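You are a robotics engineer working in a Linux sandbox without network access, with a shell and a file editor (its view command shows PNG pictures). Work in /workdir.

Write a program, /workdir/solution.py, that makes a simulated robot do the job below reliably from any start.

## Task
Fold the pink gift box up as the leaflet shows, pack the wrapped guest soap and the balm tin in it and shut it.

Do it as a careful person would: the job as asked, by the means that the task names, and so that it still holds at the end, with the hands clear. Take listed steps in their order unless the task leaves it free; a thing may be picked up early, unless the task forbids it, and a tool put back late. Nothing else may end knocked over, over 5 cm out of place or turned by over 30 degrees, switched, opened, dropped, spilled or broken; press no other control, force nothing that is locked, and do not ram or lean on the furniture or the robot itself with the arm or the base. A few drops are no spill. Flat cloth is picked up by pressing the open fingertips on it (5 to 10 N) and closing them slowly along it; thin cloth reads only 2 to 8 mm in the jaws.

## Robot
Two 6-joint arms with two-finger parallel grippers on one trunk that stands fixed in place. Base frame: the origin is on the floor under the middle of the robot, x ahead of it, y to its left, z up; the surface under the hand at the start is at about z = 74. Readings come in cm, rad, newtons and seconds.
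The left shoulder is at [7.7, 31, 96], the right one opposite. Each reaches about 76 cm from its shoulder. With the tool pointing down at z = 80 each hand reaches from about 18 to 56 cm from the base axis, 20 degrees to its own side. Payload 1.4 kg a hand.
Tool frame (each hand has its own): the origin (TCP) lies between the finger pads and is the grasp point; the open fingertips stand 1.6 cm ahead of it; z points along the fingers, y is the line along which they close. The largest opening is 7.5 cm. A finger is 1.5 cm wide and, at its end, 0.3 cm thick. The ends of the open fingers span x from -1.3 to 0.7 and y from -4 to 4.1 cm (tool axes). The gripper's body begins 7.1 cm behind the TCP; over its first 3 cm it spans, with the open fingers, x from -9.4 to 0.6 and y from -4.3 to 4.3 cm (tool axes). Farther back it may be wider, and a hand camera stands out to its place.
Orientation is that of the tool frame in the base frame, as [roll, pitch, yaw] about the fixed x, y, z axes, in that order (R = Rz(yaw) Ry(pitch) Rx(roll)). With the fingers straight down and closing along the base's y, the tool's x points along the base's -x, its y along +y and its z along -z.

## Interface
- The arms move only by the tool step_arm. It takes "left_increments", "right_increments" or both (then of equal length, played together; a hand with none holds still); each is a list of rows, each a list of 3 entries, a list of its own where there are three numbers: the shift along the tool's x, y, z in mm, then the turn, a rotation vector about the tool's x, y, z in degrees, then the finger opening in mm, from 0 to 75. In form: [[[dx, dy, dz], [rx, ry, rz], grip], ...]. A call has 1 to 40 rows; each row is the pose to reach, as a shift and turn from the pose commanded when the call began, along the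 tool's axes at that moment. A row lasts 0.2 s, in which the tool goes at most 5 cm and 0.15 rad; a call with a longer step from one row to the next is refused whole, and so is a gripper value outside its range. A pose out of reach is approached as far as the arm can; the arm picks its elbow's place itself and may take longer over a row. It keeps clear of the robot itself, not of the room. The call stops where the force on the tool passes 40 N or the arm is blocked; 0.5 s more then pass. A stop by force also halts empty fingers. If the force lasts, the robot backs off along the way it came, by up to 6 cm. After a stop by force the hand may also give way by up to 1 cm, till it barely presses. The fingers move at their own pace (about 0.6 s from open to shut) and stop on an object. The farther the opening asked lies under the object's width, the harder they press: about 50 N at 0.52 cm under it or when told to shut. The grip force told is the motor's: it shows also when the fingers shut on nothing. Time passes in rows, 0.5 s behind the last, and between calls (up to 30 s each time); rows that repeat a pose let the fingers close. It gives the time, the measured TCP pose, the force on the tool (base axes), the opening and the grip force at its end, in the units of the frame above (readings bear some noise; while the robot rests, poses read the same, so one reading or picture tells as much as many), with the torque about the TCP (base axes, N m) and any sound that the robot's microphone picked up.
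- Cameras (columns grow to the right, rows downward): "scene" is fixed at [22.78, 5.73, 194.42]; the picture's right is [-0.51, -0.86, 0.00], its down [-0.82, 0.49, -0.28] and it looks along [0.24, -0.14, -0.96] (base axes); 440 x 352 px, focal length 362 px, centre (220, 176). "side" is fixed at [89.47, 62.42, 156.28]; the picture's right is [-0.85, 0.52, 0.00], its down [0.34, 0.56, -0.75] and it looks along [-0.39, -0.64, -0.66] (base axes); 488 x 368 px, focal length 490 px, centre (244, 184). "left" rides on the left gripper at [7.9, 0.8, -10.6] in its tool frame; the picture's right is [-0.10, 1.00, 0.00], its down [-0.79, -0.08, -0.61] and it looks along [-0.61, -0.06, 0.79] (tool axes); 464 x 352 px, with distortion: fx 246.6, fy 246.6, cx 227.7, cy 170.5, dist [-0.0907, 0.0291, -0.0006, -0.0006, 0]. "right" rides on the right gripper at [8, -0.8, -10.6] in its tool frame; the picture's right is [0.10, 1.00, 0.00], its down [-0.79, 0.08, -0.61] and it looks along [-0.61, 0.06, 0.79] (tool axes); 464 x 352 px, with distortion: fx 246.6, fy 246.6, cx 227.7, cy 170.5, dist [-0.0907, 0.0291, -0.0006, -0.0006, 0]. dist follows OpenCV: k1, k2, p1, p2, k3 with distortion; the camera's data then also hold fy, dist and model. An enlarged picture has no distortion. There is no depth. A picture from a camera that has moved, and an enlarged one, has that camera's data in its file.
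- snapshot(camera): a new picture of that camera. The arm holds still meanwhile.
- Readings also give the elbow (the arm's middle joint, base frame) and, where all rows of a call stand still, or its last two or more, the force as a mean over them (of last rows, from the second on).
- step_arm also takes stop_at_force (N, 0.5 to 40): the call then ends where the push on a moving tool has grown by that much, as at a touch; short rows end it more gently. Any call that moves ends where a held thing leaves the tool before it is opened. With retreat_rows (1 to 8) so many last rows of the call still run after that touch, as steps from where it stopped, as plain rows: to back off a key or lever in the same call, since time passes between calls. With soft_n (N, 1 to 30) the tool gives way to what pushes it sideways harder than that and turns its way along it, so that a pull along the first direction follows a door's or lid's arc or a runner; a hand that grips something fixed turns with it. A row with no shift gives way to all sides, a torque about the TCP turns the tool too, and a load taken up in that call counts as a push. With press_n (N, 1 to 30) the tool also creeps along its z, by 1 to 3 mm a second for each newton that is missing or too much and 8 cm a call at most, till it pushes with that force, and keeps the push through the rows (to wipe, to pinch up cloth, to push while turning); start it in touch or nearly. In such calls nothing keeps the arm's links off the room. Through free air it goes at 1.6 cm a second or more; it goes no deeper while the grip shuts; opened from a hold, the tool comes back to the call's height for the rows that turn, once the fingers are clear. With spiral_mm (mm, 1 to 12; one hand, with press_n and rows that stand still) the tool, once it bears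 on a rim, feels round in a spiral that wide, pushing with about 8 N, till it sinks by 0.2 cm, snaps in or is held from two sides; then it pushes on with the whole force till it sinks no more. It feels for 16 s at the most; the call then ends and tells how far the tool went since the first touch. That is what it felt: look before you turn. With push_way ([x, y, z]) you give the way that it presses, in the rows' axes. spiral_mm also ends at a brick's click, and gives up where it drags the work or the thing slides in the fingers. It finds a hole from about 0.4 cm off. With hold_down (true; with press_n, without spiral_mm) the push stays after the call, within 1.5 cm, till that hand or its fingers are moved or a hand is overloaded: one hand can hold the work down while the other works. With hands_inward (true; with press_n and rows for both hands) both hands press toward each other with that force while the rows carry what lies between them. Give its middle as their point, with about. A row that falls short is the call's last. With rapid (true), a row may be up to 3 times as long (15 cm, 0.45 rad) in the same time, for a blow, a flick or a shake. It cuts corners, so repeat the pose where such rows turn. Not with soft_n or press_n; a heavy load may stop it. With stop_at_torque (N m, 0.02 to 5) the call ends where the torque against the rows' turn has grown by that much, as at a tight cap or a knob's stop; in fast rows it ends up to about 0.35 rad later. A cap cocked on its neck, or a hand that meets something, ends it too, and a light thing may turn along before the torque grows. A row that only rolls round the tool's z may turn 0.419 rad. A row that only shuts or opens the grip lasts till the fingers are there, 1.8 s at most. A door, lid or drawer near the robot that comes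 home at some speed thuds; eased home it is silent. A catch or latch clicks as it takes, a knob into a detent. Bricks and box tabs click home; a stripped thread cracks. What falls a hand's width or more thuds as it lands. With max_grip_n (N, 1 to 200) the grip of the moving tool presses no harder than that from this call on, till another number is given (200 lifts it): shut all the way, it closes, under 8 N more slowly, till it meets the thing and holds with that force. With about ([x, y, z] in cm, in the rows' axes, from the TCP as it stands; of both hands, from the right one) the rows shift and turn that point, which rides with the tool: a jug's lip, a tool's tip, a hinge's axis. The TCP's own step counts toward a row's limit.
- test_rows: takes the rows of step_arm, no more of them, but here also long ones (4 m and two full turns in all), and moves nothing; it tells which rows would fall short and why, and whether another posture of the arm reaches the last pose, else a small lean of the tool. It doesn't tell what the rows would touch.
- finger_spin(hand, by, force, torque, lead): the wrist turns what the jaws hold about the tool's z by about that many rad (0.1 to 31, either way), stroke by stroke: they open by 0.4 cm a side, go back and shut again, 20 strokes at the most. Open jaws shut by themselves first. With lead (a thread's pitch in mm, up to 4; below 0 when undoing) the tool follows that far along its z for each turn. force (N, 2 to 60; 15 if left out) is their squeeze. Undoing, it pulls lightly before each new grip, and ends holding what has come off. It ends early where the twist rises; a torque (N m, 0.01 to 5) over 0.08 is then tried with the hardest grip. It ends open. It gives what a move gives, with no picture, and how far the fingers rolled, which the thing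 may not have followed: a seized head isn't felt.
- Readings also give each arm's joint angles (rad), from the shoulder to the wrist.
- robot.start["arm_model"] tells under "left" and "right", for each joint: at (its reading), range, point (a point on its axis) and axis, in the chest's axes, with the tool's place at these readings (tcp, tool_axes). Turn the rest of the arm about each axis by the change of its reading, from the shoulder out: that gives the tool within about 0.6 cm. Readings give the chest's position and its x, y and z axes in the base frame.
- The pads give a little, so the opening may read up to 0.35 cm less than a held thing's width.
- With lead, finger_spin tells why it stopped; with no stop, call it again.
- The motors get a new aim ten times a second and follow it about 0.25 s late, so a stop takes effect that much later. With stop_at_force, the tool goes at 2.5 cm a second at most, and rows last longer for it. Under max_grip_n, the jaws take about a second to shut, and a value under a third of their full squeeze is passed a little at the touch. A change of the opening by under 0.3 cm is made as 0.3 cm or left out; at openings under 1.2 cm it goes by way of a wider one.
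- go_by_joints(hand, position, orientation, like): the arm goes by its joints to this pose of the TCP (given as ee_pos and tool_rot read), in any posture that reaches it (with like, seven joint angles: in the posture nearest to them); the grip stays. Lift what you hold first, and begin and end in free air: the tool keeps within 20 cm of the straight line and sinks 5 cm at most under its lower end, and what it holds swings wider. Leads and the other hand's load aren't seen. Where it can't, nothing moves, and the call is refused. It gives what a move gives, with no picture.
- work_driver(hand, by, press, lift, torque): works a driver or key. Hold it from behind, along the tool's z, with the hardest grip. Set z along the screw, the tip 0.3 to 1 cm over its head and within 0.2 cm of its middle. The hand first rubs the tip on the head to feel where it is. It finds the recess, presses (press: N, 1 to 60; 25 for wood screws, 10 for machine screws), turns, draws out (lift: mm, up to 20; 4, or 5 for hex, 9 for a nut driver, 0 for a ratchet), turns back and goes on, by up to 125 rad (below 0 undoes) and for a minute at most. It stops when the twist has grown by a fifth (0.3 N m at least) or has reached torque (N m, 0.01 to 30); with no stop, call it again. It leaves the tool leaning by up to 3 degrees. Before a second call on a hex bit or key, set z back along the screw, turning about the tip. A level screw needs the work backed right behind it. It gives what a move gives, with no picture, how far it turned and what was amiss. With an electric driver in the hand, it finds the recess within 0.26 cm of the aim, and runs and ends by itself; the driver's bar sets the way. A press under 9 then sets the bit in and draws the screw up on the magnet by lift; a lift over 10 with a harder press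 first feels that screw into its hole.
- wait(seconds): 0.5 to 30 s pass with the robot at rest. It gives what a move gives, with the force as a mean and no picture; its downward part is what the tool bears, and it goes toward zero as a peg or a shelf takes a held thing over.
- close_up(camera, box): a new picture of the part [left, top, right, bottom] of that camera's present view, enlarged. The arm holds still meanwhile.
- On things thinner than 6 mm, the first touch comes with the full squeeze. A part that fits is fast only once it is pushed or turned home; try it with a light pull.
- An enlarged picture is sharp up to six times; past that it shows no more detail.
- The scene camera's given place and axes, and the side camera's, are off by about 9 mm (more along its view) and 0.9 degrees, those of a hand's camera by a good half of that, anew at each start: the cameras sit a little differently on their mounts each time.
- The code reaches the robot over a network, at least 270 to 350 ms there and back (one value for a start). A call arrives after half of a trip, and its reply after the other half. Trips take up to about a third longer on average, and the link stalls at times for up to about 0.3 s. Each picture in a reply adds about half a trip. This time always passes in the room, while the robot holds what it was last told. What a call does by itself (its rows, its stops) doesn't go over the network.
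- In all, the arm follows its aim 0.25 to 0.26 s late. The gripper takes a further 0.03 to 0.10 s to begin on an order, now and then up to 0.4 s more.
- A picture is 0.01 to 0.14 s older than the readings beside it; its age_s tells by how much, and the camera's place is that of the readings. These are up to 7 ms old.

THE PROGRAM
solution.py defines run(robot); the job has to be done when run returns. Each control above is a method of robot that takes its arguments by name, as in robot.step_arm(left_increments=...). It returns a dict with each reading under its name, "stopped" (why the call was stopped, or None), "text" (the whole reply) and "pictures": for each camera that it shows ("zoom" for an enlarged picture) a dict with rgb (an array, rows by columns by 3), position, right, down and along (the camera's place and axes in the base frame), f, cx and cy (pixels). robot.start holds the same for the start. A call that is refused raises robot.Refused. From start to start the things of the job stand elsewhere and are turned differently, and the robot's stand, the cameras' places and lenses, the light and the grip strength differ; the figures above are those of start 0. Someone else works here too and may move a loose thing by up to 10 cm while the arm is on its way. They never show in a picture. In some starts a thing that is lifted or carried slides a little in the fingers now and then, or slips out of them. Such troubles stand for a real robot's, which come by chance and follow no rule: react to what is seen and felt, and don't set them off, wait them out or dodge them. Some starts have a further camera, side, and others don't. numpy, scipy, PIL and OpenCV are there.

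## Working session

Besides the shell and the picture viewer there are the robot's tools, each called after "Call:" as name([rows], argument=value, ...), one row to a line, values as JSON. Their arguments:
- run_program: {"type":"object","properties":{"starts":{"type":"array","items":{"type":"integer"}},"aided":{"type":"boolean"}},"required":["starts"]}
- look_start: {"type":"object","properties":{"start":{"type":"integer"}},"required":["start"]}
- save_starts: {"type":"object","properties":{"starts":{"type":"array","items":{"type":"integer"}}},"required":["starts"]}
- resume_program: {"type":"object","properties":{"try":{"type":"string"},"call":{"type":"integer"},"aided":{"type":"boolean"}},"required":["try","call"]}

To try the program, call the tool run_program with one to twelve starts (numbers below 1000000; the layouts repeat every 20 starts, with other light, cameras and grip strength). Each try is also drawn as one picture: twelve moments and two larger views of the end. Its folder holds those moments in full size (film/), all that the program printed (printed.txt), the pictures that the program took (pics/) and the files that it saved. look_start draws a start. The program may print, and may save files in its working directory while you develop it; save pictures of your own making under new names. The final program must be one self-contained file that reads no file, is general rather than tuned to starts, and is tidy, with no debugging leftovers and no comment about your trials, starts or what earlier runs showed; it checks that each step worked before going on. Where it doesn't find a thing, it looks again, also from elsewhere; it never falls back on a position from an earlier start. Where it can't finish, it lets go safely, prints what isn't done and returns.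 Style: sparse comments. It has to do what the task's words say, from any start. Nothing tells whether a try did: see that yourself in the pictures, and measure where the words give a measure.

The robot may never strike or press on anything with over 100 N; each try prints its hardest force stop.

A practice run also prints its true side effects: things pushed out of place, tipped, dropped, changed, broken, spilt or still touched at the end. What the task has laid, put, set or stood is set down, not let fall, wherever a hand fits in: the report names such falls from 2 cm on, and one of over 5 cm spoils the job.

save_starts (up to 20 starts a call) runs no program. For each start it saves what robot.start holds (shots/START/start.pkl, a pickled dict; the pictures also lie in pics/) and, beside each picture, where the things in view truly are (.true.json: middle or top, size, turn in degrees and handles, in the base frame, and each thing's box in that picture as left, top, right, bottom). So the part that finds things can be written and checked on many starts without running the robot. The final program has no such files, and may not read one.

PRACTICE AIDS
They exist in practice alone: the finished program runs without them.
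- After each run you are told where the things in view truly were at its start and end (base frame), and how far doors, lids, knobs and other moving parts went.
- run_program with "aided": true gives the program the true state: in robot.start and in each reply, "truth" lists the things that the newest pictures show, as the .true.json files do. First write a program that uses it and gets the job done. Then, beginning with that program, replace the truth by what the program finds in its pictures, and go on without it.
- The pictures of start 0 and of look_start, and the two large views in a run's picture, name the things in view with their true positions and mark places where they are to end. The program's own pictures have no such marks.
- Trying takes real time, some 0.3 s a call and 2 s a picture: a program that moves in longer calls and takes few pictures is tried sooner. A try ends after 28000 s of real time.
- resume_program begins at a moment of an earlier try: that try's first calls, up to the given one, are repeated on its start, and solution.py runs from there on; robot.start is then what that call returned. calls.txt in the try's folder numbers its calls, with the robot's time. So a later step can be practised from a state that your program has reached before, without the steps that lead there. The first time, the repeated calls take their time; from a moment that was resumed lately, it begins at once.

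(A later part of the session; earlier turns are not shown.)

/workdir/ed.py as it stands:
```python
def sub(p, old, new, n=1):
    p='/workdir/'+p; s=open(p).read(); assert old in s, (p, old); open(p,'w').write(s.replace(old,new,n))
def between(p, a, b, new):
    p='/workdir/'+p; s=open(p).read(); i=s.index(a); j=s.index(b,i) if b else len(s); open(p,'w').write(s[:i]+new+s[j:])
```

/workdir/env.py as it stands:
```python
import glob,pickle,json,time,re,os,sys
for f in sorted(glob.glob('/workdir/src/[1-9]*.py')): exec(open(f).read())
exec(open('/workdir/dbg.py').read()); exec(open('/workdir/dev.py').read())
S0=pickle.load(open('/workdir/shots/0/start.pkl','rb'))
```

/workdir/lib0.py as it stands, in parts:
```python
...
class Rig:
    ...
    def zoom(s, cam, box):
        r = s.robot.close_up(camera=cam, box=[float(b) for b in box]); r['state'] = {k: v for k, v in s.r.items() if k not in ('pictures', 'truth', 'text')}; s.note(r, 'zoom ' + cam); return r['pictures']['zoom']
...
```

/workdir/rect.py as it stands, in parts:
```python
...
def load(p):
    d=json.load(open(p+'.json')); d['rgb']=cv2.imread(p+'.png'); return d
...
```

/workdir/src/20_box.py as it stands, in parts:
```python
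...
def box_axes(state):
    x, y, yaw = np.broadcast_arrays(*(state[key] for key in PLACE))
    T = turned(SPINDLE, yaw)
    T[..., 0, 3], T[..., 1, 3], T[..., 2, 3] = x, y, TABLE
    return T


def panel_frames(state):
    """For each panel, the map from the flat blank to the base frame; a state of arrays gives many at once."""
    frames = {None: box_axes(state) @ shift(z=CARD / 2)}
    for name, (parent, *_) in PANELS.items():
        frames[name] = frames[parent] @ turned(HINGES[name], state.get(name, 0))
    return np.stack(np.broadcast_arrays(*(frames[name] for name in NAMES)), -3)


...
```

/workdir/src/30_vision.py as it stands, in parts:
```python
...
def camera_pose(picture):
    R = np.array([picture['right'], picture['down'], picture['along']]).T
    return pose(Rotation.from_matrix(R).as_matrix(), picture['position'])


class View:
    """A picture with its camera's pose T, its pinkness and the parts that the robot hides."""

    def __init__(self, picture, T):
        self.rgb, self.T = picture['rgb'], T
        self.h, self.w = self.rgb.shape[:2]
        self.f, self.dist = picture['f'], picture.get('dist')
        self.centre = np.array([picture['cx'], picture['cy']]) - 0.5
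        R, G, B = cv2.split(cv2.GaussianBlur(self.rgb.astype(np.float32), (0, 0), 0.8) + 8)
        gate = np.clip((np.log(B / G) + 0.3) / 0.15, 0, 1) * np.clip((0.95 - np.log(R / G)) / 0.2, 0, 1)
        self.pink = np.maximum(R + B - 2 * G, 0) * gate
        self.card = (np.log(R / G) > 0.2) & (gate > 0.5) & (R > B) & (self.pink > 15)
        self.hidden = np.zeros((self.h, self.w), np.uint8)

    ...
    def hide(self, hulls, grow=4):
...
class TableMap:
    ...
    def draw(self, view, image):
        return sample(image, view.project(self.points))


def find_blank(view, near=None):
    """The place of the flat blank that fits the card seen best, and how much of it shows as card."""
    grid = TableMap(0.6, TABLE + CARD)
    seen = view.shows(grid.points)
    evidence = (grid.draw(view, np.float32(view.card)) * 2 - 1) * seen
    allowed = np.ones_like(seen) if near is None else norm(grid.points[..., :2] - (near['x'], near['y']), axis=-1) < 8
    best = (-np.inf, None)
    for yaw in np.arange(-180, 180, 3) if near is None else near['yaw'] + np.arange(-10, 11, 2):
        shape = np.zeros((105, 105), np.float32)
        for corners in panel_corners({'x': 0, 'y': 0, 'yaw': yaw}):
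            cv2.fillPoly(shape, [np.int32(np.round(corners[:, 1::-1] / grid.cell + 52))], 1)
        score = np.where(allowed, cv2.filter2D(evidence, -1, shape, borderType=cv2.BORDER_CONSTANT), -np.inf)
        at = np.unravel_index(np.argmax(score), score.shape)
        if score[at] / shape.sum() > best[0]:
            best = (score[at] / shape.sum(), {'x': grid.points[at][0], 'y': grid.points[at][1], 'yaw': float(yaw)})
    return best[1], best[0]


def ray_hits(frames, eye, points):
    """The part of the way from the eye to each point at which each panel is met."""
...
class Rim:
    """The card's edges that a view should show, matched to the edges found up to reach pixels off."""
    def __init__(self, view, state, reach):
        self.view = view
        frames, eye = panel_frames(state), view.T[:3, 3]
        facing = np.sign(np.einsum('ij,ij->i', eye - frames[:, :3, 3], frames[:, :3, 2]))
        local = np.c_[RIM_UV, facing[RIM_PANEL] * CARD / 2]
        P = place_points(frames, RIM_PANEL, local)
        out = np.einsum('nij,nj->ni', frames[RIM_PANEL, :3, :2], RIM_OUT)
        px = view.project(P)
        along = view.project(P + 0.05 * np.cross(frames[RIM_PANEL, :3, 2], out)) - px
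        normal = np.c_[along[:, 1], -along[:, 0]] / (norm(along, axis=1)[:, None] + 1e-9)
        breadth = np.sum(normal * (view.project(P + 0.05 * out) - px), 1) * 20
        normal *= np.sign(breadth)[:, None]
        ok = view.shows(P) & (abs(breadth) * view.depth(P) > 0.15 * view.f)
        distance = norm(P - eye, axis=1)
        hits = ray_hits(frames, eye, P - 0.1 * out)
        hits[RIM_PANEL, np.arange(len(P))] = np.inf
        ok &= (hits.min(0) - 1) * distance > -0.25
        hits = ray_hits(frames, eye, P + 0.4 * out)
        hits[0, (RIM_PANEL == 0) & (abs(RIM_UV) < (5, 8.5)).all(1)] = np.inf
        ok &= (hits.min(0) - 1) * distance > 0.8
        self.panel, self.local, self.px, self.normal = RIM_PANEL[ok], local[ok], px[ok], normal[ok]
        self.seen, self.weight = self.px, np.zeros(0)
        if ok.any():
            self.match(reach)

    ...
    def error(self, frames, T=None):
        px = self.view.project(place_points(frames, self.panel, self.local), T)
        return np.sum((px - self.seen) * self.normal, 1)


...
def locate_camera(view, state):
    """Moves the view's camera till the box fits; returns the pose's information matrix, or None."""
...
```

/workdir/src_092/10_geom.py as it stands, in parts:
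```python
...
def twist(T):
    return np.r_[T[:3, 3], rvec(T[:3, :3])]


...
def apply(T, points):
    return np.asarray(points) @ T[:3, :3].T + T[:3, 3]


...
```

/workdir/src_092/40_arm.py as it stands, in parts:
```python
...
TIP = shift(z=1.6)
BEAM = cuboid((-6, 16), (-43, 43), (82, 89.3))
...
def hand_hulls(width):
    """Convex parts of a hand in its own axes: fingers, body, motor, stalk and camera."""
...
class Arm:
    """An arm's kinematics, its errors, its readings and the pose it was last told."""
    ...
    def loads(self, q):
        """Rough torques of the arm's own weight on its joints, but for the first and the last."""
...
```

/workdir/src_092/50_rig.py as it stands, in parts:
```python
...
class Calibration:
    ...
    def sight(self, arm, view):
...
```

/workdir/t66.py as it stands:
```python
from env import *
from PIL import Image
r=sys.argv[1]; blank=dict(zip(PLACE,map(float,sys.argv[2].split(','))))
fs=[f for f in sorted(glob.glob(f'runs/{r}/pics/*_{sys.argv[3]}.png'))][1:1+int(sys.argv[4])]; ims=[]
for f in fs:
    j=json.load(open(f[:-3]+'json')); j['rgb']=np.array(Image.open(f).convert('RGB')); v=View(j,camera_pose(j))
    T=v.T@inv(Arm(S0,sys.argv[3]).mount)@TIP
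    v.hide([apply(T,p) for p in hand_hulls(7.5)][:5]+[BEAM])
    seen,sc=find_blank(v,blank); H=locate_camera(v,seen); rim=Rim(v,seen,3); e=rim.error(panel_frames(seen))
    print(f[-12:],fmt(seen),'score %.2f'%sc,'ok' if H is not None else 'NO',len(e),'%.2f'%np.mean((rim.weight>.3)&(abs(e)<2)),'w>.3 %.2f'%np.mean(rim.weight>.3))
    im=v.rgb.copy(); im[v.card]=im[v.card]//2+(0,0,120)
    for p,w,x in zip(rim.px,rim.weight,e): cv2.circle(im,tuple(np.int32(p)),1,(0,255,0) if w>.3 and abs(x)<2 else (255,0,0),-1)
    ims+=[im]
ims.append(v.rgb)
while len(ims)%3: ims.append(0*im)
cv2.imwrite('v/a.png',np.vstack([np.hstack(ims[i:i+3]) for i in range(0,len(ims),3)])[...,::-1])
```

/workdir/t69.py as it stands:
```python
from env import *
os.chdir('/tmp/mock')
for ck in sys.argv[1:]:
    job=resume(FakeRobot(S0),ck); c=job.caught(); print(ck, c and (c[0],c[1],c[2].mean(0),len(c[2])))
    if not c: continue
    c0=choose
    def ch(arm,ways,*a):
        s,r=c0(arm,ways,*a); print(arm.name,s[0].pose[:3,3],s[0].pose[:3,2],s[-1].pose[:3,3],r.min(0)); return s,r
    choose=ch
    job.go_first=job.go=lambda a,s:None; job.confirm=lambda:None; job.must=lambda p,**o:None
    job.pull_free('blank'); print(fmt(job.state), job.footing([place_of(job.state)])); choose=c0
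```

```bash
cd /workdir; cat src/35_track.py; sed -n '/^class Gift/,$p' src/60_moves.py
```

```text
# ---------------------------------------------------------------- seeing the box in any state of folding

def make_creases():
    """For each point of the rim, the panel whose crease it lies on; 0 for a cut edge."""
    crease = np.zeros(len(RIM_PANEL), int)
    for i, (parent, pivot, axis, outline) in list(enumerate(PANELS.values()))[1:]:
        along, across = np.array(axis), np.array([-axis[1], axis[0]])
        ends = [p @ along for p in np.array(outline) if abs((p - pivot) @ across) < 0.01]
        crease[np.isin(RIM_PANEL, (i, NAMES.index(parent))) & (abs((RIM_UV - pivot) @ across) < 0.01)
               & (RIM_UV @ along > min(ends) - 0.1) & (RIM_UV @ along < max(ends) + 0.1)] = i
    return crease


RIM_CREASE = make_creases()
EDGE = np.nonzero((RIM_CREASE != RIM_PANEL) | (RIM_PANEL == 0))[0]


class Sight:
    """What a view tells about the box: where card is, and how sharply the picture changes across any line."""

    def __init__(self, view, clutter):
        self.view, self.start = view, view.T
        R, G, B = cv2.split(cv2.GaussianBlur(np.float32(view.rgb), (0, 0), 0.7) + 12)
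        red, clear = np.log(R / G), view.hidden == 0
        gate = np.clip((np.log(B / G) + 0.3) / 0.15, 0, 1) * np.clip((0.95 - red) / 0.2, 0, 1) * np.clip((R - B) / 6, 0, 1)
        card = cv2.morphologyEx(np.clip((red - 0.12) / 0.14, 0, 1) * gate, cv2.MORPH_CLOSE, disc(1))
        outlines = cv2.findContours(np.uint8(card > 0.5), cv2.RETR_EXTERNAL, cv2.CHAIN_APPROX_SIMPLE)[0]
        enclosed = cv2.drawContours(np.zeros_like(card), outlines, -1, 1, -1)
        self.evidence = np.maximum(2 * card - 1, enclosed - 1) * np.clip((R - 30) / 20, 0, 1) * clear
        self.evidence[clutter & (self.evidence > 0)] = 0
        dx, dy = (cv2.Sobel(np.dstack([np.log(R + 10), 1.5 * red]), -1, *d, scale=1 / 8) for d in ((1, 0), (0, 1)))
        near = cv2.dilate(card, disc(2)) * cv2.erode(np.uint8(clear), disc(1))
        relief = np.dstack([(a * b).sum(2) for a, b in ((dx, dx), (dx, dy), (dy, dy))])
        relief *= (near / (relief[..., 0] + relief[..., 2] + 0.04 ** 2))[..., None]
        self.fine, self.wide = (cv2.GaussianBlur(relief, (0, 0), blur) for blur in (0.8, 2.0))

    @staticmethod
    def across(relief, px, normal):
        xx, xy, yy = np.moveaxis(sample(relief, px), -1, 0)
        return xx * normal[..., 0] ** 2 + 2 * xy * normal[..., 0] * normal[..., 1] + yy * normal[..., 1] ** 2

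    def edges(self, state, which):
        """For many states, the rim's points in their panels and in the picture, their normals and their visible lengths."""
        view, frames, panel = self.view, panel_frames(state).reshape(-1, len(NAMES), 4, 4), RIM_PANEL[which]
        eyes = (inv(frames) @ view.T[:, 3])[..., :3]
        uv, out, eye = RIM_UV[which], RIM_OUT[which], eyes[:, panel]
        cut_shows = (np.sum((eye[..., :2] - uv) * out, -1) > 0) & (RIM_CREASE[which] == 0)
        local = np.dstack([uv + 0 * eye[..., :2], np.where(cut_shows, 0, np.sign(eye[..., 2]) * CARD / 2)])
        axes = frames[:, panel, :3]
        points = np.sum(axes[..., :3] * local[:, :, None], -1) + axes[..., 3]
        px = view.project(points)
        along = view.project(points + 0.05 * (axes[..., 1] * out[:, :1] - axes[..., 0] * out[:, 1:])) - px
        length = norm(along, axis=-1) + 1e-9
        rays, shown = np.float32(np.swapaxes(points - view.T[:3, 3], 1, 2)), view.shows(points)
        short = 1 - 0.35 / norm(rays, axis=1)
        for i, (normals, limits) in enumerate(BOUNDS):
            d, e = np.float32(np.swapaxes(frames[:, i, :3, :3], 1, 2)) @ rays, np.float32(eyes[:, i, :, None])
            t = -e[:, 2] / (d[:, 2] + 1e-9)
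            beyond = np.float32(normals) @ (e[:, :2] + t[:, None] * d[:, :2]) - np.float32(limits)[:, None]
            shown &= (beyond.max(1) > 0.1) | (t < 0) | (t > short) | (panel == i) | (RIM_CREASE[which] == i) & (i > 0)
        fold = np.sum(axes[..., 2] * frames[..., :3, 2][:, RIM_CREASE[which]], -1)
        sharp = np.where(RIM_CREASE[which] > 0, np.clip(0.9 - fold, 0, 0.5), 1)
        return local, px, along[..., ::-1] * (1, -1) / length[..., None], 10 * length * shown * sharp

    def shadow(self, corners):
        """The pixels that panels with these corners cover."""
        mask = np.zeros(self.evidence.shape, np.uint8)
        for outline in np.split(np.int32(8 * self.view.project(corners).clip(-2000, 2000)), CORNER_SPLITS):
            cv2.fillConvexPoly(mask, outline, 1, shift=3)
        return mask

    def score(self, state):
        """How well each of many states agrees with the picture."""
        _, px, normal, length = self.edges(state, EDGE[::2])
        sharp = np.minimum(self.across(self.wide, px, normal), 0.55)
        cover = [cv2.sumElems(self.evidence * self.shadow(corners))[0] for corners in all_corners(state)]
        return 2 * np.sum(length * (sharp - 0.25), 1) / 0.3 + np.array(cover) / 4

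    def match(self, state, reach):
        """Pairs the edges that should show with those found; returns their misfit, as a function, and their weights."""
        local, px, normal, length = (a[0] for a in self.edges(state, EDGE))
        keep = (length > 0.3) | (length == length.max())
        panel, local, px, normal = RIM_PANEL[EDGE][keep], local[keep], px[keep], normal[keep]
        steps = np.arange(-reach - 1, reach + 2)
        sharp = self.across(self.fine, px[:, None] + steps[:, None] * normal[:, None], normal[:, None])
        best = steps[np.argmax(sharp * (1 - 0.5 * (steps / (reach + 1)) ** 2), 1)]
        peak = np.maximum(sharp - 0.5 * sharp.max(1, keepdims=True), 0) * (abs(steps - best[:, None]) <= 3) + 1e-9
        seen = px + (peak @ steps / peak.sum(1))[:, None] * normal

        def error(frames, x):
            return np.sum((self.view.project(place_points(frames, panel, local), self.start @ nudge(x)) - seen) * normal, 1)

        return error, np.clip(sharp.max(1) / 0.4 - 0.4, 0, 1) * np.minimum(length[keep] / 4, 1)


CORNER_PANEL = np.repeat(np.arange(len(NAMES)), [len(outline) for outline in OUTLINES])
CORNER_SPLITS = np.nonzero(np.diff(CORNER_PANEL))[0] + 1


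def all_corners(state):
    frames = panel_frames(state).reshape(-1, len(NAMES), 4, 4)[:, CORNER_PANEL, :3]
    return np.sum(frames[..., :3] * np.concatenate(OUTLINES)[:, None], -1) + frames[..., 3]


class Tracker:
    """Finds the state of the box in a view from above and others, given the last one seen and the one expected."""

    def __init__(self, views, seen, expected, free, table=None):
        self.sights = [Sight(view, table.covers(view) if table else False) for view in views]
        self.seen, self.expected, self.free = seen, expected, free
        self.slips = np.zeros((len(views), 6))

    def best(self, states):
        score = sum(sight.score(states) for sight in self.sights)
        for name in self.free:
            odd = np.minimum(abs(states[name] - self.expected[name]), 3 + abs(states[name] - self.seen[name]))
            score = score - 8 * np.log1p((odd / 8) ** 2)
        i = np.argmax(score)
        return score[i], {key: float(value[i] if np.ndim(value) else value) for key, value in states.items()}

    def slide(self, state, yaws, reach):
        """The state moved to where its shadow covers the card seen from above best."""
        sight, floor = self.sights[0], box_axes(state)[:3, 3]
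        evidence, best = cv2.resize(sight.evidence, None, fx=0.25, fy=0.25, interpolation=cv2.INTER_AREA), (-np.inf,)
        pad = int(reach * sight.view.f / sight.view.depth(floor) / 4) + 1
        evidence = cv2.copyMakeBorder(evidence, *[pad] * 4, cv2.BORDER_CONSTANT, value=-0.2)
        for yaw, corners in zip(yaws, all_corners({**state, 'yaw': yaws})):
            shape = cv2.resize(np.float32(sight.shadow(corners)), None, fx=0.25, fy=0.25, interpolation=cv2.INTER_AREA)
            _, top, _, at = cv2.minMaxLoc(cv2.matchTemplate(evidence, shape, cv2.TM_CCORR))
            best = max(best, (top - 0.2 * abs(yaw - state['yaw']), yaw, at))
        x, y, _ = sight.view.on_plane(sight.view.project(floor) + 4 * (np.array(best[2]) - pad), TABLE)[0]
        return {**state, 'x': x, 'y': y, 'yaw': best[1]}

    def scan(self, state, names):
        for name in names:
            low = -4 if name in ('front', 'back', 'outerL', 'outerR') else -28
            state = self.best({**state, name: np.r_[state[name], np.arange(low, 112, 7)]})[1]
        return state

    def scan_chains(self, state, changed):
        """Tries all shapes of a side that was rolled, and of the lid with its tuck."""
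        first, second, _ = cuboid(range(0, 91, 10), range(0, 101, 10), (0,)).T
        for root, *rest in ('outerL', 'topL', 'innerL'), ('outerR', 'topR', 'innerR'), ('lid', 'tuck'):
            if set(rest) & set(changed):
                state = self.best({**state, root: np.r_[state[root], first], **{name: np.r_[state[name], second] for name in rest}})[1]
        return state

    def refine(self, state, reaches):
        keys, start = [*PLACE, *self.free], state
        sigma = np.r_[3, 3, 10, [10] * len(self.free), [0.02] * 3, [0.0002] * 3, ([0.3] * 3 + [0.012] * 3) * (len(self.sights) - 1)]
        x = np.r_[np.zeros(len(keys)), self.slips.ravel()]

        def unpack(x):
            return {**start, **{key: start[key] + d for key, d in zip(keys, x)}}, x[len(keys):].reshape(-1, 6)

        def error(x):
            state, slips = unpack(x)
            frames = panel_frames(state)
            return np.concatenate([error(frames, slip) for error, slip in zip(errors, slips)])

        for reach in reaches:
            errors, weights = zip(*(sight.match(state, reach) for sight in self.sights))
            x, _ = robust_fit(error, np.concatenate(weights), x, sigma, 0.4 + reach / 4, 1)
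            state, self.slips = unpack(x)
            for sight, slip in zip(self.sights, self.slips):
                sight.view.T = sight.start @ nudge(slip)
        return state

    def scan_place(self, state, size):
        steps = np.r_[cuboid(range(-2, 3), range(-2, 3), (0,)), cuboid(range(-1, 2), range(-1, 2), (-4, 4))] * size
        return self.best({**state, **{key: state[key] + d for key, d in zip(PLACE, steps.T)}})[1]

    def run(self):
        seen, expected = self.seen, self.expected
        changed = [name for name in self.free if abs(expected[name] - seen[name]) > 8]
        yaws = np.arange(min(seen['yaw'], expected['yaw']) - 36, max(seen['yaw'], expected['yaw']) + 37, 3)
        starts = []
        for state in [expected] + [{**expected, **{name: seen[name] for name in changed}}] * bool(changed):
            moved = self.slide(state, yaws, 25)
            starts += [state, self.slide(moved, moved['yaw'] + np.arange(-3, 3.1, 1), 3)]
        state = self.best({key: np.array([start[key] for start in starts]) for key in expected})[1]
        for size, reaches in (0.9, (7, 4)), (0.5, (4, 3)):
            state = self.scan(self.scan_chains(self.scan_place(state, size), changed), self.free)
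            state = self.refine(self.scan_place(state, size / 2), reaches)
        for top, inner in ('topL', 'innerL'), ('topR', 'innerR'):
            if top in self.free:
                state[top] = state[inner] = (state[top] + state[inner]) / 2
        flat = ['floor']
        for name in self.free:
            if PANELS[name][0] in flat and state[name] < 10:
                flat.append(name)
        self.free = [name for name in self.free if name not in flat]
        return self.refine({**state, **dict.fromkeys(flat[1:], 0.0)}, (3,)) if flat[1:] else state

    def misfit(self, state):
        """How much of the card seen from above is at odds with the state, as a share of all; gifts may hide the floor."""
        sight = self.sights[0]
        floor = sight.view.project(apply(box_axes(state), cuboid((-5.6, 5.6), (-8, 8), (0, 2.5))))
        shadow, card = sight.shadow(all_corners(state)[0]), sight.evidence > 0.5
        card &= np.any([blob for blob in blobs(cv2.erode(np.uint8(card), disc(2)), 200) if shadow[blob].any()] + [shadow], 0)
        odd = (sight.evidence < -0.5) & (cv2.erode(shadow, disc(2)) > 0) | card & (cv2.dilate(shadow, disc(3)) == 0)
        return (cv2.fillConvexPoly(np.uint8(odd), cv2.convexHull(np.int32(floor)), 0).sum() + 100) / (card.sum() + 100)


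class Gift:
    def __init__(self, name, size, berth, turns):
        self.name, self.size, self.berth, self.turns = name, np.array(size), np.array(berth), turns
        self.pose, self.round = None, size[0] == size[1]
        rim = [(cos(a), sin(a), 0) for a in range(0, 360, 15)] if self.round else [(1, 1, 0), (-1, 1, 0), (-1, -1, 0), (1, -1, 0)]
        self.outline = self.size * rim / 2

    def find(self, views, centre, reach, cell):
        """The pose near the centre at which the gift's top fits the views best, and how well, from 0 to 1."""
        axis, half = np.arange(-reach - 6, reach + 6, cell), int(7 / cell)
        top = np.r_[centre[:2], centre[2] + self.size[2]]
        points = top + cuboid(axis, axis, (0,)).reshape(len(axis), -1, 3)
        maps, best = [], (-np.inf, None)
        for view in views:
            evidence, tint = gift_evidence(view)
            wrong = np.clip(((tint if self.round else -tint) - 0.15) / 0.15, 0, 1) * (evidence > 0)
            maps.append(sample(np.float32(evidence - wrong), view.project(points)) * view.shows(points))
        for yaw in range(0, 1 if self.round else 180, 4):
            outline, score = self.outline @ rz(yaw).T, 0
            for view, image in zip(views, maps):
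                lean = (view.T[:3, 3] - top) * min(1.2, self.size[2] / (view.T[2, 3] - top[2]))
                face, whole = (cv2.fillConvexPoly(np.zeros((2 * half + 1,) * 2, np.float32),
                                                  cv2.convexHull(np.int32(16 * (shape[:, 1::-1] / cell + half))), 1, shift=4)
                               for shape in (0.96 * outline, np.r_[outline, outline + lean]))
                ring = cv2.dilate(whole, disc(int(0.8 / cell))) - whole
                score += cv2.filter2D(image, -1, face / face.sum() - ring / ring.sum(), borderType=cv2.BORDER_CONSTANT)
            _, top_score, _, (j, i) = cv2.minMaxLoc(score, np.uint8(norm(points - top, axis=-1) < reach))
            best = max(best, (top_score / 2 / len(views), pose(rz(yaw), points[i, j] - self.size[2] * UP)), key=lambda option: option[0])
        return best

    def picks(self):
        """Hand poses that grip it where it lies, for each of the grips."""
        return np.array([self.pose @ pose(rz(turn)) for turn in self.turns])[None] @ GRIPS[:, None]

    def places(self, state):
        """Hand poses that hold it in its berth in the box, for each of the grips."""
        turns = range(0, 360, 90) if len(self.turns) == 2 else self.turns
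        return np.array([box_axes(state) @ pose(rz(turn), (*self.berth, CARD)) for turn in turns])[None] @ GRIPS[:, None]


TILTS = cuboid(range(-36, 37, 6), (-10, -5, 0, 5, 10), (0,))
GRIPS = np.array([pose(rx(roll) @ ry(lean) @ DOWN, (0, 0, 0.4 + 0.6 * sin(abs(lean)) + 2.5 * sin(abs(roll))))
                  for lean, roll, _ in TILTS])
GRIP_COST = 0.3 * (TILTS[:, 0] / 36) ** 2 + 0.6 * (TILTS[:, 1] / 10) ** 2


def in_box(state, T):
    return (abs(apply(inv(box_axes(state)), T[:3, 3])[:2]) < (5.5, 8.5)).all()


def ferry(pick, place, state):
    """Hand poses that take a gift low over the table, over the box's wall and above its berth."""
    B = box_axes(state)
    start, end = (apply(inv(B), T[:3, 3]) for T in (pick, place))
    stops = [start, end]
    if start[0] > -6 and not in_box(state, pick):
        stops.insert(1, np.array([-1.5, 21 * np.sign(start[1]), 0]))
    points = np.concatenate([np.linspace(a, b, 7)[1:] for a, b in zip(stops, stops[1:])])
    points = np.r_[[start], points]
    beside = norm(np.maximum(abs(points[:, :2]) - (5.8, 9), 0), axis=1)
    points[:, 2] = end[2] + (1.0 if in_box(state, pick) else np.interp(beside, (6, 11), (8.6, 3.6)))
    turn = np.degrees(rvec(place[:3, :3] @ pick[:3, :3].T)[2])
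    return np.array([pose(rz(turn * min(1, i / 6)) @ pick[:3, :3], p) for i, p in enumerate(apply(B, points))])
```

```bash
cd /workdir; export OMP_NUM_THREADS=1 OPENBLAS_NUM_THREADS=1; sed -i 's/^    choose=ch$/    env.choose=ch/; s/; choose=c0$/; env.choose=c0/; 1s/.*/import env\nfrom env import */' t69.py; python t69.py 092_start34/ck_0049.pkl 091_start16/ck_0049.pkl; grep -n -A22 "^def gift_evidence" src/*.py
```

```text
092_start34/ck_0049.pkl (array([60.81,  4.01, 74.15]), np.float32(2.0), array([70.25, 10.75, 74.  ]), 832)
left [68.5 17.  77.5] [ 0.59  0.   -0.81] [68.5 17.  77.5] [1.42 5.99 0.91 5.88]
right [32.1  -4.18 76.3 ] [ 0.  0. -1.] [26.4  -8.25 77.3 ] [1.96 1.12 2.   2.48]
right [35.68 -2.39 76.3 ] [ 0.  0. -1.] [29.98 -6.46 77.3 ] [2.02 1.45 2.   2.48]
right [40.15 -0.15 76.3 ] [ 0.  0. -1.] [34.45 -4.22 77.3 ] [1.44 1.76 2.   2.48]
x=26.4 y=-8.3 yaw=26.6 [0.56]
091_start16/ck_0049.pkl (array([63.75,  7.23, 74.15]), np.float32(1.0), array([74.87, 14.99, 74.  ]), 873)
left [72.5 21.5 77.5] [ 0.71 -0.23 -0.67] [72.5 21.5 77.5] [1.26 6.26 0.98 4.63]
right [36.32 -4.47 76.3 ] [ 0.  0. -1.] [31.4  -7.91 77.3 ] [2.03 1.85 2.   2.48]
right [39.61 -2.19 76.3 ] [ 0.  0. -1.] [34.69 -5.63 77.3 ] [1.35 1.81 2.   2.48]
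right [43.71  0.66 76.3 ] [ 0.  0. -1.] [38.79 -2.77 77.3 ] [1.5  3.62 2.   2.48]
x=31.4 y=-7.9 yaw=34.8 [0.17]
src/60_moves.py:318:def gift_evidence(view):
src/60_moves.py-319-    """A map that is 1 where a view shows neither table, wood, card nor cloth, and one that tells lilac from green."""
src/60_moves.py-320-    colour, clear = shades(cv2.GaussianBlur(view.rgb, (0, 0), 0.8)), view.hidden == 0
src/60_moves.py-321-    plain = clear & (abs(colour[..., 1] + 0.02) < 0.1) & (abs(colour[..., 2] + 0.08) < 0.15) & (colour[..., 0] > 4.4)
src/60_moves.py-322-    light, red, blue = np.moveaxis(colour - np.median(colour[plain if plain.any() else clear], 0), -1, 0)
src/60_moves.py-323-    odd = np.clip(np.max([light - 0.12, blue - 0.06, -0.06 - red], 0) / 0.06, 0, 1)
src/60_moves.py-324-    for blob in blobs(clear & (red - blue > 0.2) & (light > -1.2), 1500):
src/60_moves.py-325-        odd = np.maximum(odd, filled_hull(blob))
src/60_moves.py-326-    return (2 * odd * np.clip((0.22 + blue - red) / 0.14, 0, 1) * np.clip((light + 1.3) / 0.3, 0, 1) - 1) * clear, red + blue
src/60_moves.py-327-
src/60_moves.py-328-
src/60_moves.py-329-class Gift:
src/60_moves.py-330-    def __init__(self, name, size, berth, turns):
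src/60_moves.py-331-        self.name, self.size, self.berth, self.turns = name, np.array(size), np.array(berth), turns
src/60_moves.py-332-        self.pose, self.round = None, size[0] == size[1]
src/60_moves.py-333-        rim = [(cos(a), sin(a), 0) for a in range(0, 360, 15)] if self.round else [(1, 1, 0), (-1, 1, 0), (-1, -1, 0), (1, -1, 0)]
src/60_moves.py-334-        self.outline = self.size * rim / 2
src/60_moves.py-335-
src/60_moves.py-336-    def find(self, views, centre, reach, cell):
src/60_moves.py-337-        """The pose near the centre at which the gift's top fits the views best, and how well, from 0 to 1."""
src/60_moves.py-338-        axis, half = np.arange(-reach - 6, reach + 6, cell), int(7 / cell)
src/60_moves.py-339-        top = np.r_[centre[:2], centre[2] + self.size[2]]
src/60_moves.py-340-        points = top + cuboid(axis, axis, (0,)).reshape(len(axis), -1, 3)
```

```bash
cd /workdir; export OMP_NUM_THREADS=1 OPENBLAS_NUM_THREADS=1; python t66.py 092_start39 32.8,-13.7,-6 left 5; python - <<'E'
import cv2,glob,numpy as np
fs=sorted(glob.glob('/workdir/runs/092_start39/pics/*_left.png'))[:6]
cv2.imwrite('/workdir/v/b.png',np.vstack([np.hstack([cv2.imread(f) for f in fs[i:i+3]]) for i in (0,3)]))
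for f in fs[1:4]:
    im=cv2.imread(f)[...,::-1]; print(f[-12:], [tuple(int(x) for x in im[r,c]) for r,c in ((60,60),(60,230),(150,230),(200,230),(100,400),(20,440),(150,30))])
E
```

```text
034_left.png x=25.8 y=-10.0 yaw=4.0 score -0.29 NO 231 0.09 w>.3 0.11
036_left.png x=25.2 y=-16.0 yaw=-4.0 score -0.24 NO 130 0.26 w>.3 0.35
039_left.png x=25.8 y=-10.0 yaw=4.0 score -0.16 NO 166 0.17 w>.3 0.24
041_left.png x=33.6 y=-5.8 yaw=4.0 score -0.13 NO 153 0.14 w>.3 0.19
044_left.png x=25.2 y=-11.8 yaw=-16.0 score -0.19 NO 184 0.15 w>.3 0.22
034_left.png [(248, 250, 233), (162, 113, 118), (255, 241, 255), (254, 236, 244), (254, 239, 251), (255, 254, 253), (255, 255, 253)]
036_left.png [(252, 204, 216), (255, 192, 198), (255, 252, 254), (255, 249, 255), (251, 249, 253), (255, 234, 245), (255, 255, 255)]
039_left.png [(253, 252, 243), (255, 221, 232), (254, 229, 241), (253, 236, 247), (153, 105, 105), (147, 103, 106), (239, 195, 124)]
```

View /workdir/v/b.png

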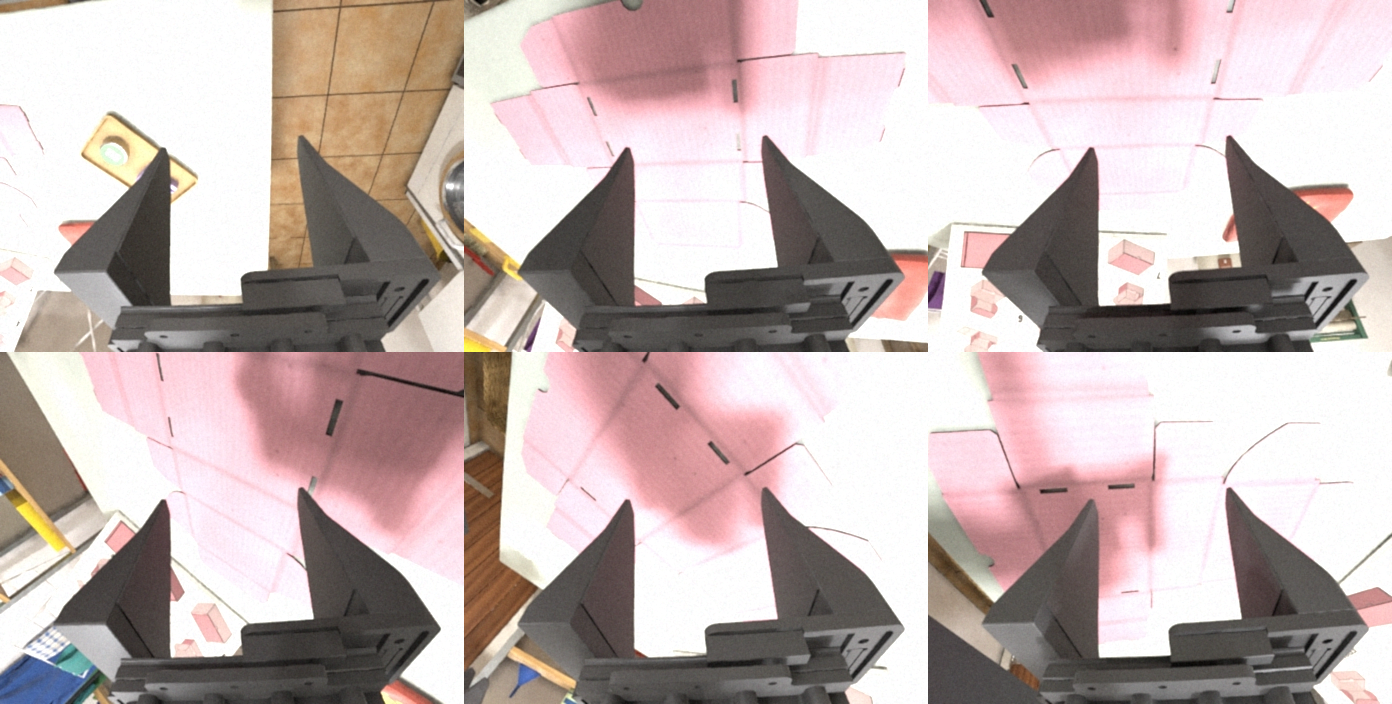

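```bash
cd /workdir; export OMP_NUM_THREADS=1 OPENBLAS_NUM_THREADS=1; python - <<'E'
import cv2,glob,numpy as np
for cam in ('scene','left','right'):
    out=[]
    for d in sorted(glob.glob('shots/*'),key=lambda s:int(s[6:])):
        im=cv2.GaussianBlur(cv2.imread(d+'/pics/000_%s.png'%cam),(0,0),1)[...,::-1].astype(float)
        out.append((int(100*(im[...,0]>250).mean()),int(100*(im[...,1]>248).mean()),int(np.percentile(im[...,1],75)),int(d[6:])))
    out.sort(reverse=True); print(cam,'(Rclip,Gclip,G75,start)',out[:7],'darkest',sorted(o[2] for o in out)[:4])
# colours of pixels with clipped red in hand cameras of runs
for r in sorted(glob.glob('runs/09[12]_start*')):
  for cam in ('left','right'):
    fs=sorted(glob.glob(r+'/pics/0[0-5]?_%s.png'%cam))[1:7]
    if not fs: continue
    im=np.concatenate([cv2.GaussianBlur(cv2.imread(f),(0,0),.8)[...,::-1].reshape(-1,3) for f in fs]).astype(float); R,G,B=im.T+8
    card=(np.log(R/G)>.2)&(np.log(B/G)>-.22)&(np.log(R/G)<.85)&(R>B)&(R+B-2*G>15)
    amb=(R>256)&(G<254)&~card
    if amb.mean()>.01: print(r[5:],cam,'card %.2f b/g %.2f'%(card.mean(),np.median(np.log(B/G)[card])),'amb %.2f'%amb.mean(),np.percentile(np.log(B/G)[amb],(5,25,50,75,95)).round(2),'glare %.2f'%(G>254).mean())
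E
```

```text
scene (Rclip,Gclip,G75,start) [(21, 11, 218, 36), (4, 4, 189, 8), (4, 3, 208, 16), (4, 3, 194, 15), (3, 4, 180, 7), (3, 3, 197, 14), (3, 3, 179, 12)] darkest [140, 148, 151, 152]
left (Rclip,Gclip,G75,start) [(39, 38, 254, 39), (12, 0, 225, 16), (5, 0, 208, 14), (5, 0, 195, 36), (2, 1, 194, 139), (0, 2, 188, 3), (0, 0, 212, 19)] darkest [138, 139, 140, 141]
right (Rclip,Gclip,G75,start) [(7, 0, 202, 39), (2, 0, 203, 30), (1, 0, 202, 19), (0, 0, 194, 25), (0, 0, 184, 24), (0, 0, 180, 28), (0, 0, 179, 13)] darkest [110, 135, 135, 141]
091_start16 left card 0.39 b/g -0.05 amb 0.01 [-0.15 -0.15 -0.14 -0.13 -0.12] glare 0.00
091_start16 right card 0.40 b/g -0.06 amb 0.04 [-0.17 -0.16 -0.16 -0.16 -0.14] glare 0.00
092_start34 left card 0.37 b/g -0.01 amb 0.04 [-0.35 -0.11 -0.11 -0.01  0.  ] glare 0.05
092_start34 right card 0.44 b/g -0.07 amb 0.06 [-0.18 -0.17 -0.17 -0.17 -0.16] glare 0.00
092_start39 left card 0.17 b/g 0.03 amb 0.16 [-0.03  0.04  0.04  0.05  0.05] glare 0.31
```

```bash
cd /workdir; export OMP_NUM_THREADS=1 OPENBLAS_NUM_THREADS=1; python - <<'E'
from ed import *
p='src/30_vision.py'
sub(p,'''class View:
''','''def unclipped(rgb):
    """The picture with overexposed card made red again, and the pixels too bright to tell card from table."""
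    rgb = np.float32(rgb)
    R, G, B = cv2.split(cv2.GaussianBlur(rgb, (0, 0), 0.8) + 0.1)
    cast = np.median(np.r_[(B / G)[(R > 1.25 * G) & (R < 2 * G) & (B > 0.85 * G) & (R > 80)], 1])
    pale = (R > 250) & (G > 185) & (B > np.minimum((cast - 0.04) * G, 249))
    if np.mean(pale & (G > 205) & (G < 242)) < 0.01:
        return rgb, np.zeros_like(pale)
    rgb[pale, 0] = np.minimum(1.4 * G, 255 + 4 * (252 - G).clip(0))[pale]
    return rgb, (R > 250) & (G > 241)


class View:
''')
sub(p,'''        R, G, B = cv2.split(cv2.GaussianBlur(self.rgb.astype(np.float32), (0, 0), 0.8) + 8)
''','''        self.mended, self.glare = unclipped(self.rgb)
        R, G, B = cv2.split(cv2.GaussianBlur(self.mended, (0, 0), 0.8) + 8)
''')
sub(p,'''grid.draw(view, np.float32(view.card)) * 2 - 1) * seen''','''grid.draw(view, np.float32(2 * view.card + 0.9 * view.glare)) - 1) * seen''')
sub(p,'''        hits = ray_hits(frames, eye, P - 0.1 * out)
''','''        ok[ok] = ~view.glare[tuple(np.int32(np.clip(px - reach * normal, 0, (view.w - 1, view.h - 1)))[ok].T[::-1])]
        hits = ray_hits(frames, eye, P - 0.1 * out)
''')
p='src/35_track.py'
sub(p,'cv2.GaussianBlur(np.float32(view.rgb), (0, 0), 0.7) + 12','cv2.GaussianBlur(view.mended, (0, 0), 0.7) + 12')
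sub(p,'''np.clip((R - 30) / 20, 0, 1) * clear
''','''np.clip((R - 30) / 20, 0, 1) * clear * ~view.glare
''')
E
python t66.py 092_start39 32.8,-13.7,-6 left 7; cat > t70.py <<'E'
from env import *
from PIL import Image
import collections
c=collections.Counter(); n=collections.Counter()
for f in sorted(glob.glob('runs/09[12]_start*/pics/*.png'))[::9]+glob.glob('shots/*/pics/*.png'):
    k=f.split('/')[1]+' '+f.split('_')[-1][:-4]; n[k]+=1; c[k]+=unclipped(np.array(Image.open(f).convert('RGB')))[1].any()
print({k:(c[k],n[k]) for k in c if c[k]})
E
python t70.py
```

```text
034_left.png x=33.0 y=-15.4 yaw=-6.0 score 0.44 ok 156 1.00 w>.3 1.00
036_left.png x=30.6 y=-17.2 yaw=-12.0 score 0.30 NO 66 0.36 w>.3 0.45
039_left.png x=34.8 y=-17.8 score 0.62 NO 159 0.49 w>.3 0.58
041_left.png x=32.4 y=-15.4 yaw=-6.0 score 0.38 ok 127 0.91 w>.3 0.94
044_left.png x=33.0 y=-16.0 yaw=-6.0 score 0.27 ok 97 0.91 w>.3 0.93
046_left.png x=31.8 y=-15.4 yaw=-12.0 score 0.21 NO 92 0.65 w>.3 0.74
049_left.png x=30.6 y=-20.8 yaw=-4.0 score 0.33 NO 124 0.48 w>.3 0.59
{'092_start34 left': (np.int64(1), 4), '092_start38 zoom': (np.int64(2), 13), '092_start39 left': (np.int64(3), 3), '28 scene': (np.int64(1), 1)}
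```

View /workdir/v/a.png

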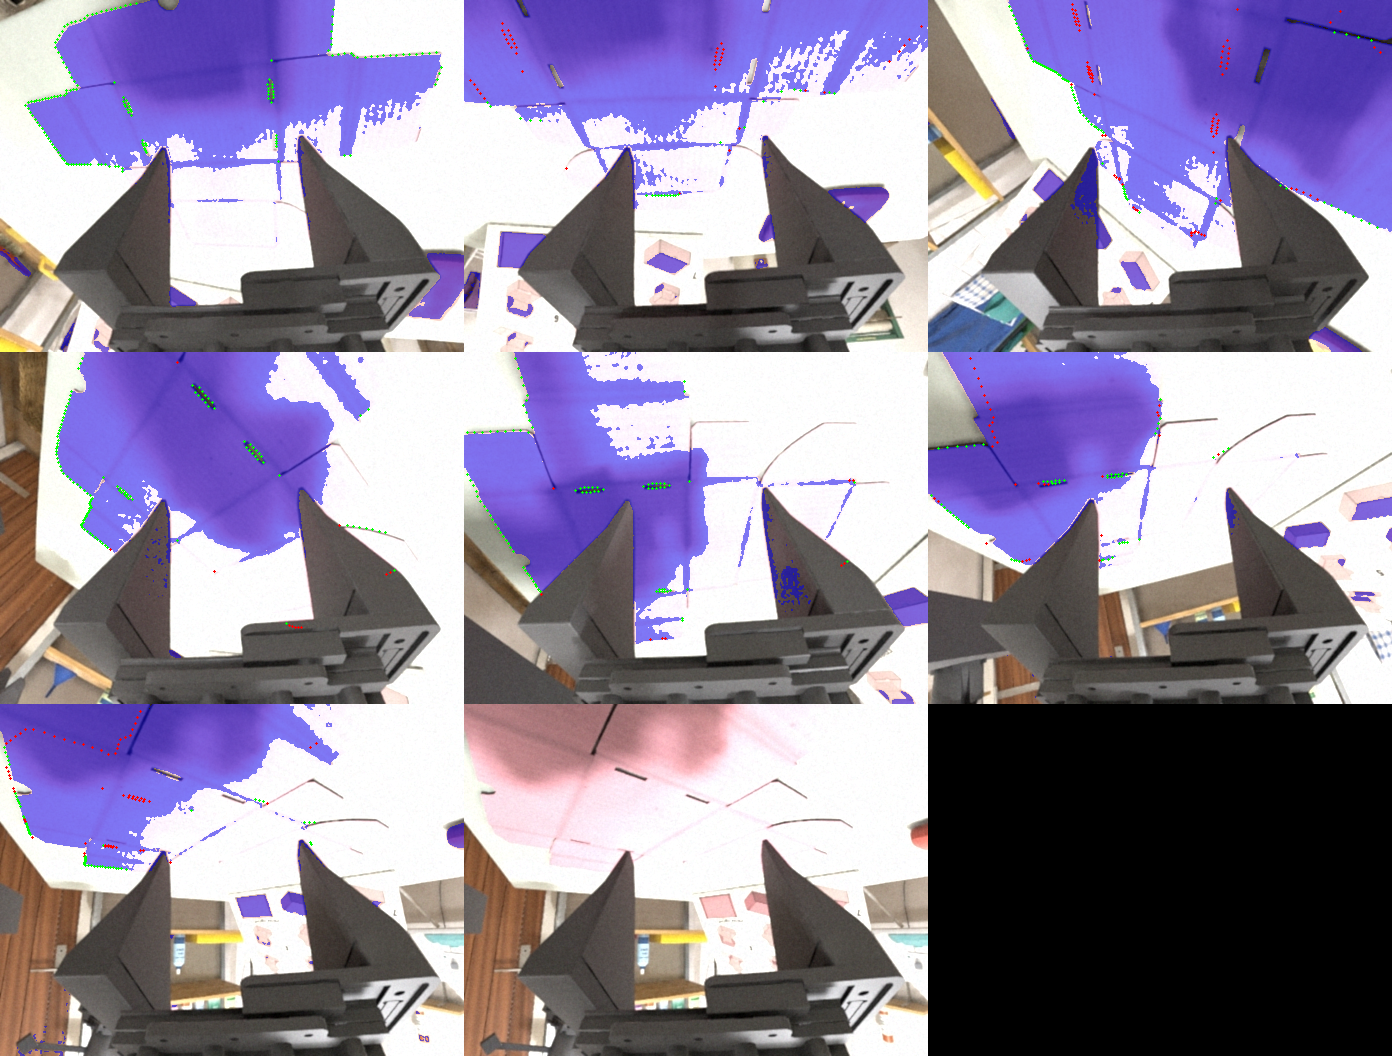

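```bash
cd /workdir; export OMP_NUM_THREADS=1 OPENBLAS_NUM_THREADS=1; python - <<'E'
from ed import *
p='src/50_rig.py'
between(p,'    def sight(self, arm, view):','    def see_fingers','''    def sight(self, arm, view):
        start, guesses = view.T, [find_blank(view, self.blank)[0], self.blank]
        for seen in guesses[::-1] if sum(a is arm for a, *_ in self.sights) >= 2 else guesses:
            view.T = start
            H = locate_camera(view, seen)
            if H is not None:
                scatter = inv(H) / 4 + np.diag([0.03] * 3 + [0.001] * 3) ** 2
                posture = (arm.q, arm.loads(arm.q)) if arm else None
                self.sights.append((arm, posture, inv(view.T) @ box_axes(seen), np.linalg.cholesky(inv(scatter)).T))
                return True
        return False

''')
E
sed -n '/def sight/,/def see_f/p' src/50_rig.py
cat > t71.py <<'E'
from env import *
from PIL import Image
blank=dict(x=32.8,y=-13.7,yaw=-6.); corr=np.eye(4)
for f in sorted(glob.glob('runs/092_start39/pics/*_left.png'))[1:8]:
    j=json.load(open(f[:-3]+'json')); j['rgb']=np.array(Image.open(f).convert('RGB')); T0=camera_pose(j); v=View(j,T0@corr)
    T=v.T@inv(Arm(S0,'left').mount)@TIP
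    v.hide([apply(T,p) for p in hand_hulls(7.5)][:5]+[BEAM]); st=v.T; out=[]
    for seen in find_blank(v,blank)[0],blank:
        v.T=st; H=locate_camera(v,seen); rim=Rim(v,seen,3); e=rim.error(panel_frames(seen))
        C=inv(T0)@box_axes(blank)@inv(box_axes(seen))@v.T
        out.append(('ok' if H is not None else 'NO',len(e),'%.2f'%np.mean((rim.weight>.3)&(abs(e)<2)),twist(C).round(2)))
        if H is not None: corr=C
    print(f[-12:],*out)
ims=[]
for f in ['shots/28/pics/000_scene.png']+sorted(glob.glob('runs/092_start38/pics/*zoom.png'))[::5]+sorted(glob.glob('runs/092_start34/pics/*left.png'))[::3]:
    im=np.array(Image.open(f).convert('RGB')); m,g=unclipped(im)
    if g.any() and sum(k==f[:17] for k,_ in ims)<2:
        im[m[...,0]>256]=(0,0,255); im[g]=(0,255,0); ims.append((f[:17],cv2.resize(im,(400,320))))
cv2.imwrite('v/a.png',np.hstack([i for _,i in ims])[...,::-1])
E
python t71.py
```

```text
    def sight(self, arm, view):
        start, guesses = view.T, [find_blank(view, self.blank)[0], self.blank]
        for seen in guesses[::-1] if sum(a is arm for a, *_ in self.sights) >= 2 else guesses:
            view.T = start
            H = locate_camera(view, seen)
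            if H is not None:
                scatter = inv(H) / 4 + np.diag([0.03] * 3 + [0.001] * 3) ** 2
                posture = (arm.q, arm.loads(arm.q)) if arm else None
                self.sights.append((arm, posture, inv(view.T) @ box_axes(seen), np.linalg.cholesky(inv(scatter)).T))
                return True
        return False

    def see_fingers(self, arm, goal):
034_left.png ('ok', 156, '1.00', array([0.75, 0.14, 0.66, 0.03, 0.01, 0.  ])) ('ok', 161, '0.99', array([0.56, 0.22, 0.53, 0.03, 0.02, 0.01]))
036_left.png ('NO', 51, '0.18', array([ 1.46,  0.78,  2.66,  0.02,  0.11, -0.06])) ('NO', 67, '0.34', array([0.56, 0.22, 0.53, 0.03, 0.02, 0.01]))
039_left.png ('ok', 139, '0.97', array([0.61, 0.55, 0.51, 0.04, 0.02, 0.01])) ('ok', 139, '0.97', array([0.62, 0.56, 0.51, 0.04, 0.02, 0.01]))
041_left.png ('ok', 123, '0.81', array([ 0.51,  0.78, -0.12,  0.04, -0.  , -0.01])) ('ok', 121, '0.91', array([ 0.57,  0.2 , -0.02,  0.03, -0.01, -0.02]))
044_left.png ('ok', 96, '0.92', array([ 0.45, -1.07,  0.2 ,  0.01, -0.04, -0.04])) ('ok', 92, '0.93', array([ 0.6 , -0.88,  0.24,  0.02, -0.04, -0.03]))
046_left.png ('ok', 93, '0.91', array([ 0.29, -1.03, -0.2 ,  0.01, -0.02, -0.05])) ('ok', 95, '0.93', array([ 0.33, -0.71,  0.11,  0.02, -0.04, -0.04]))
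049_left.png ('NO', 113, '0.62', array([ 4.19, -1.32, -1.93,  0.03, -0.06, -0.06])) ('ok', 134, '0.96', array([ 0.75, -0.37, -0.12,  0.03, -0.02, -0.01]))
```

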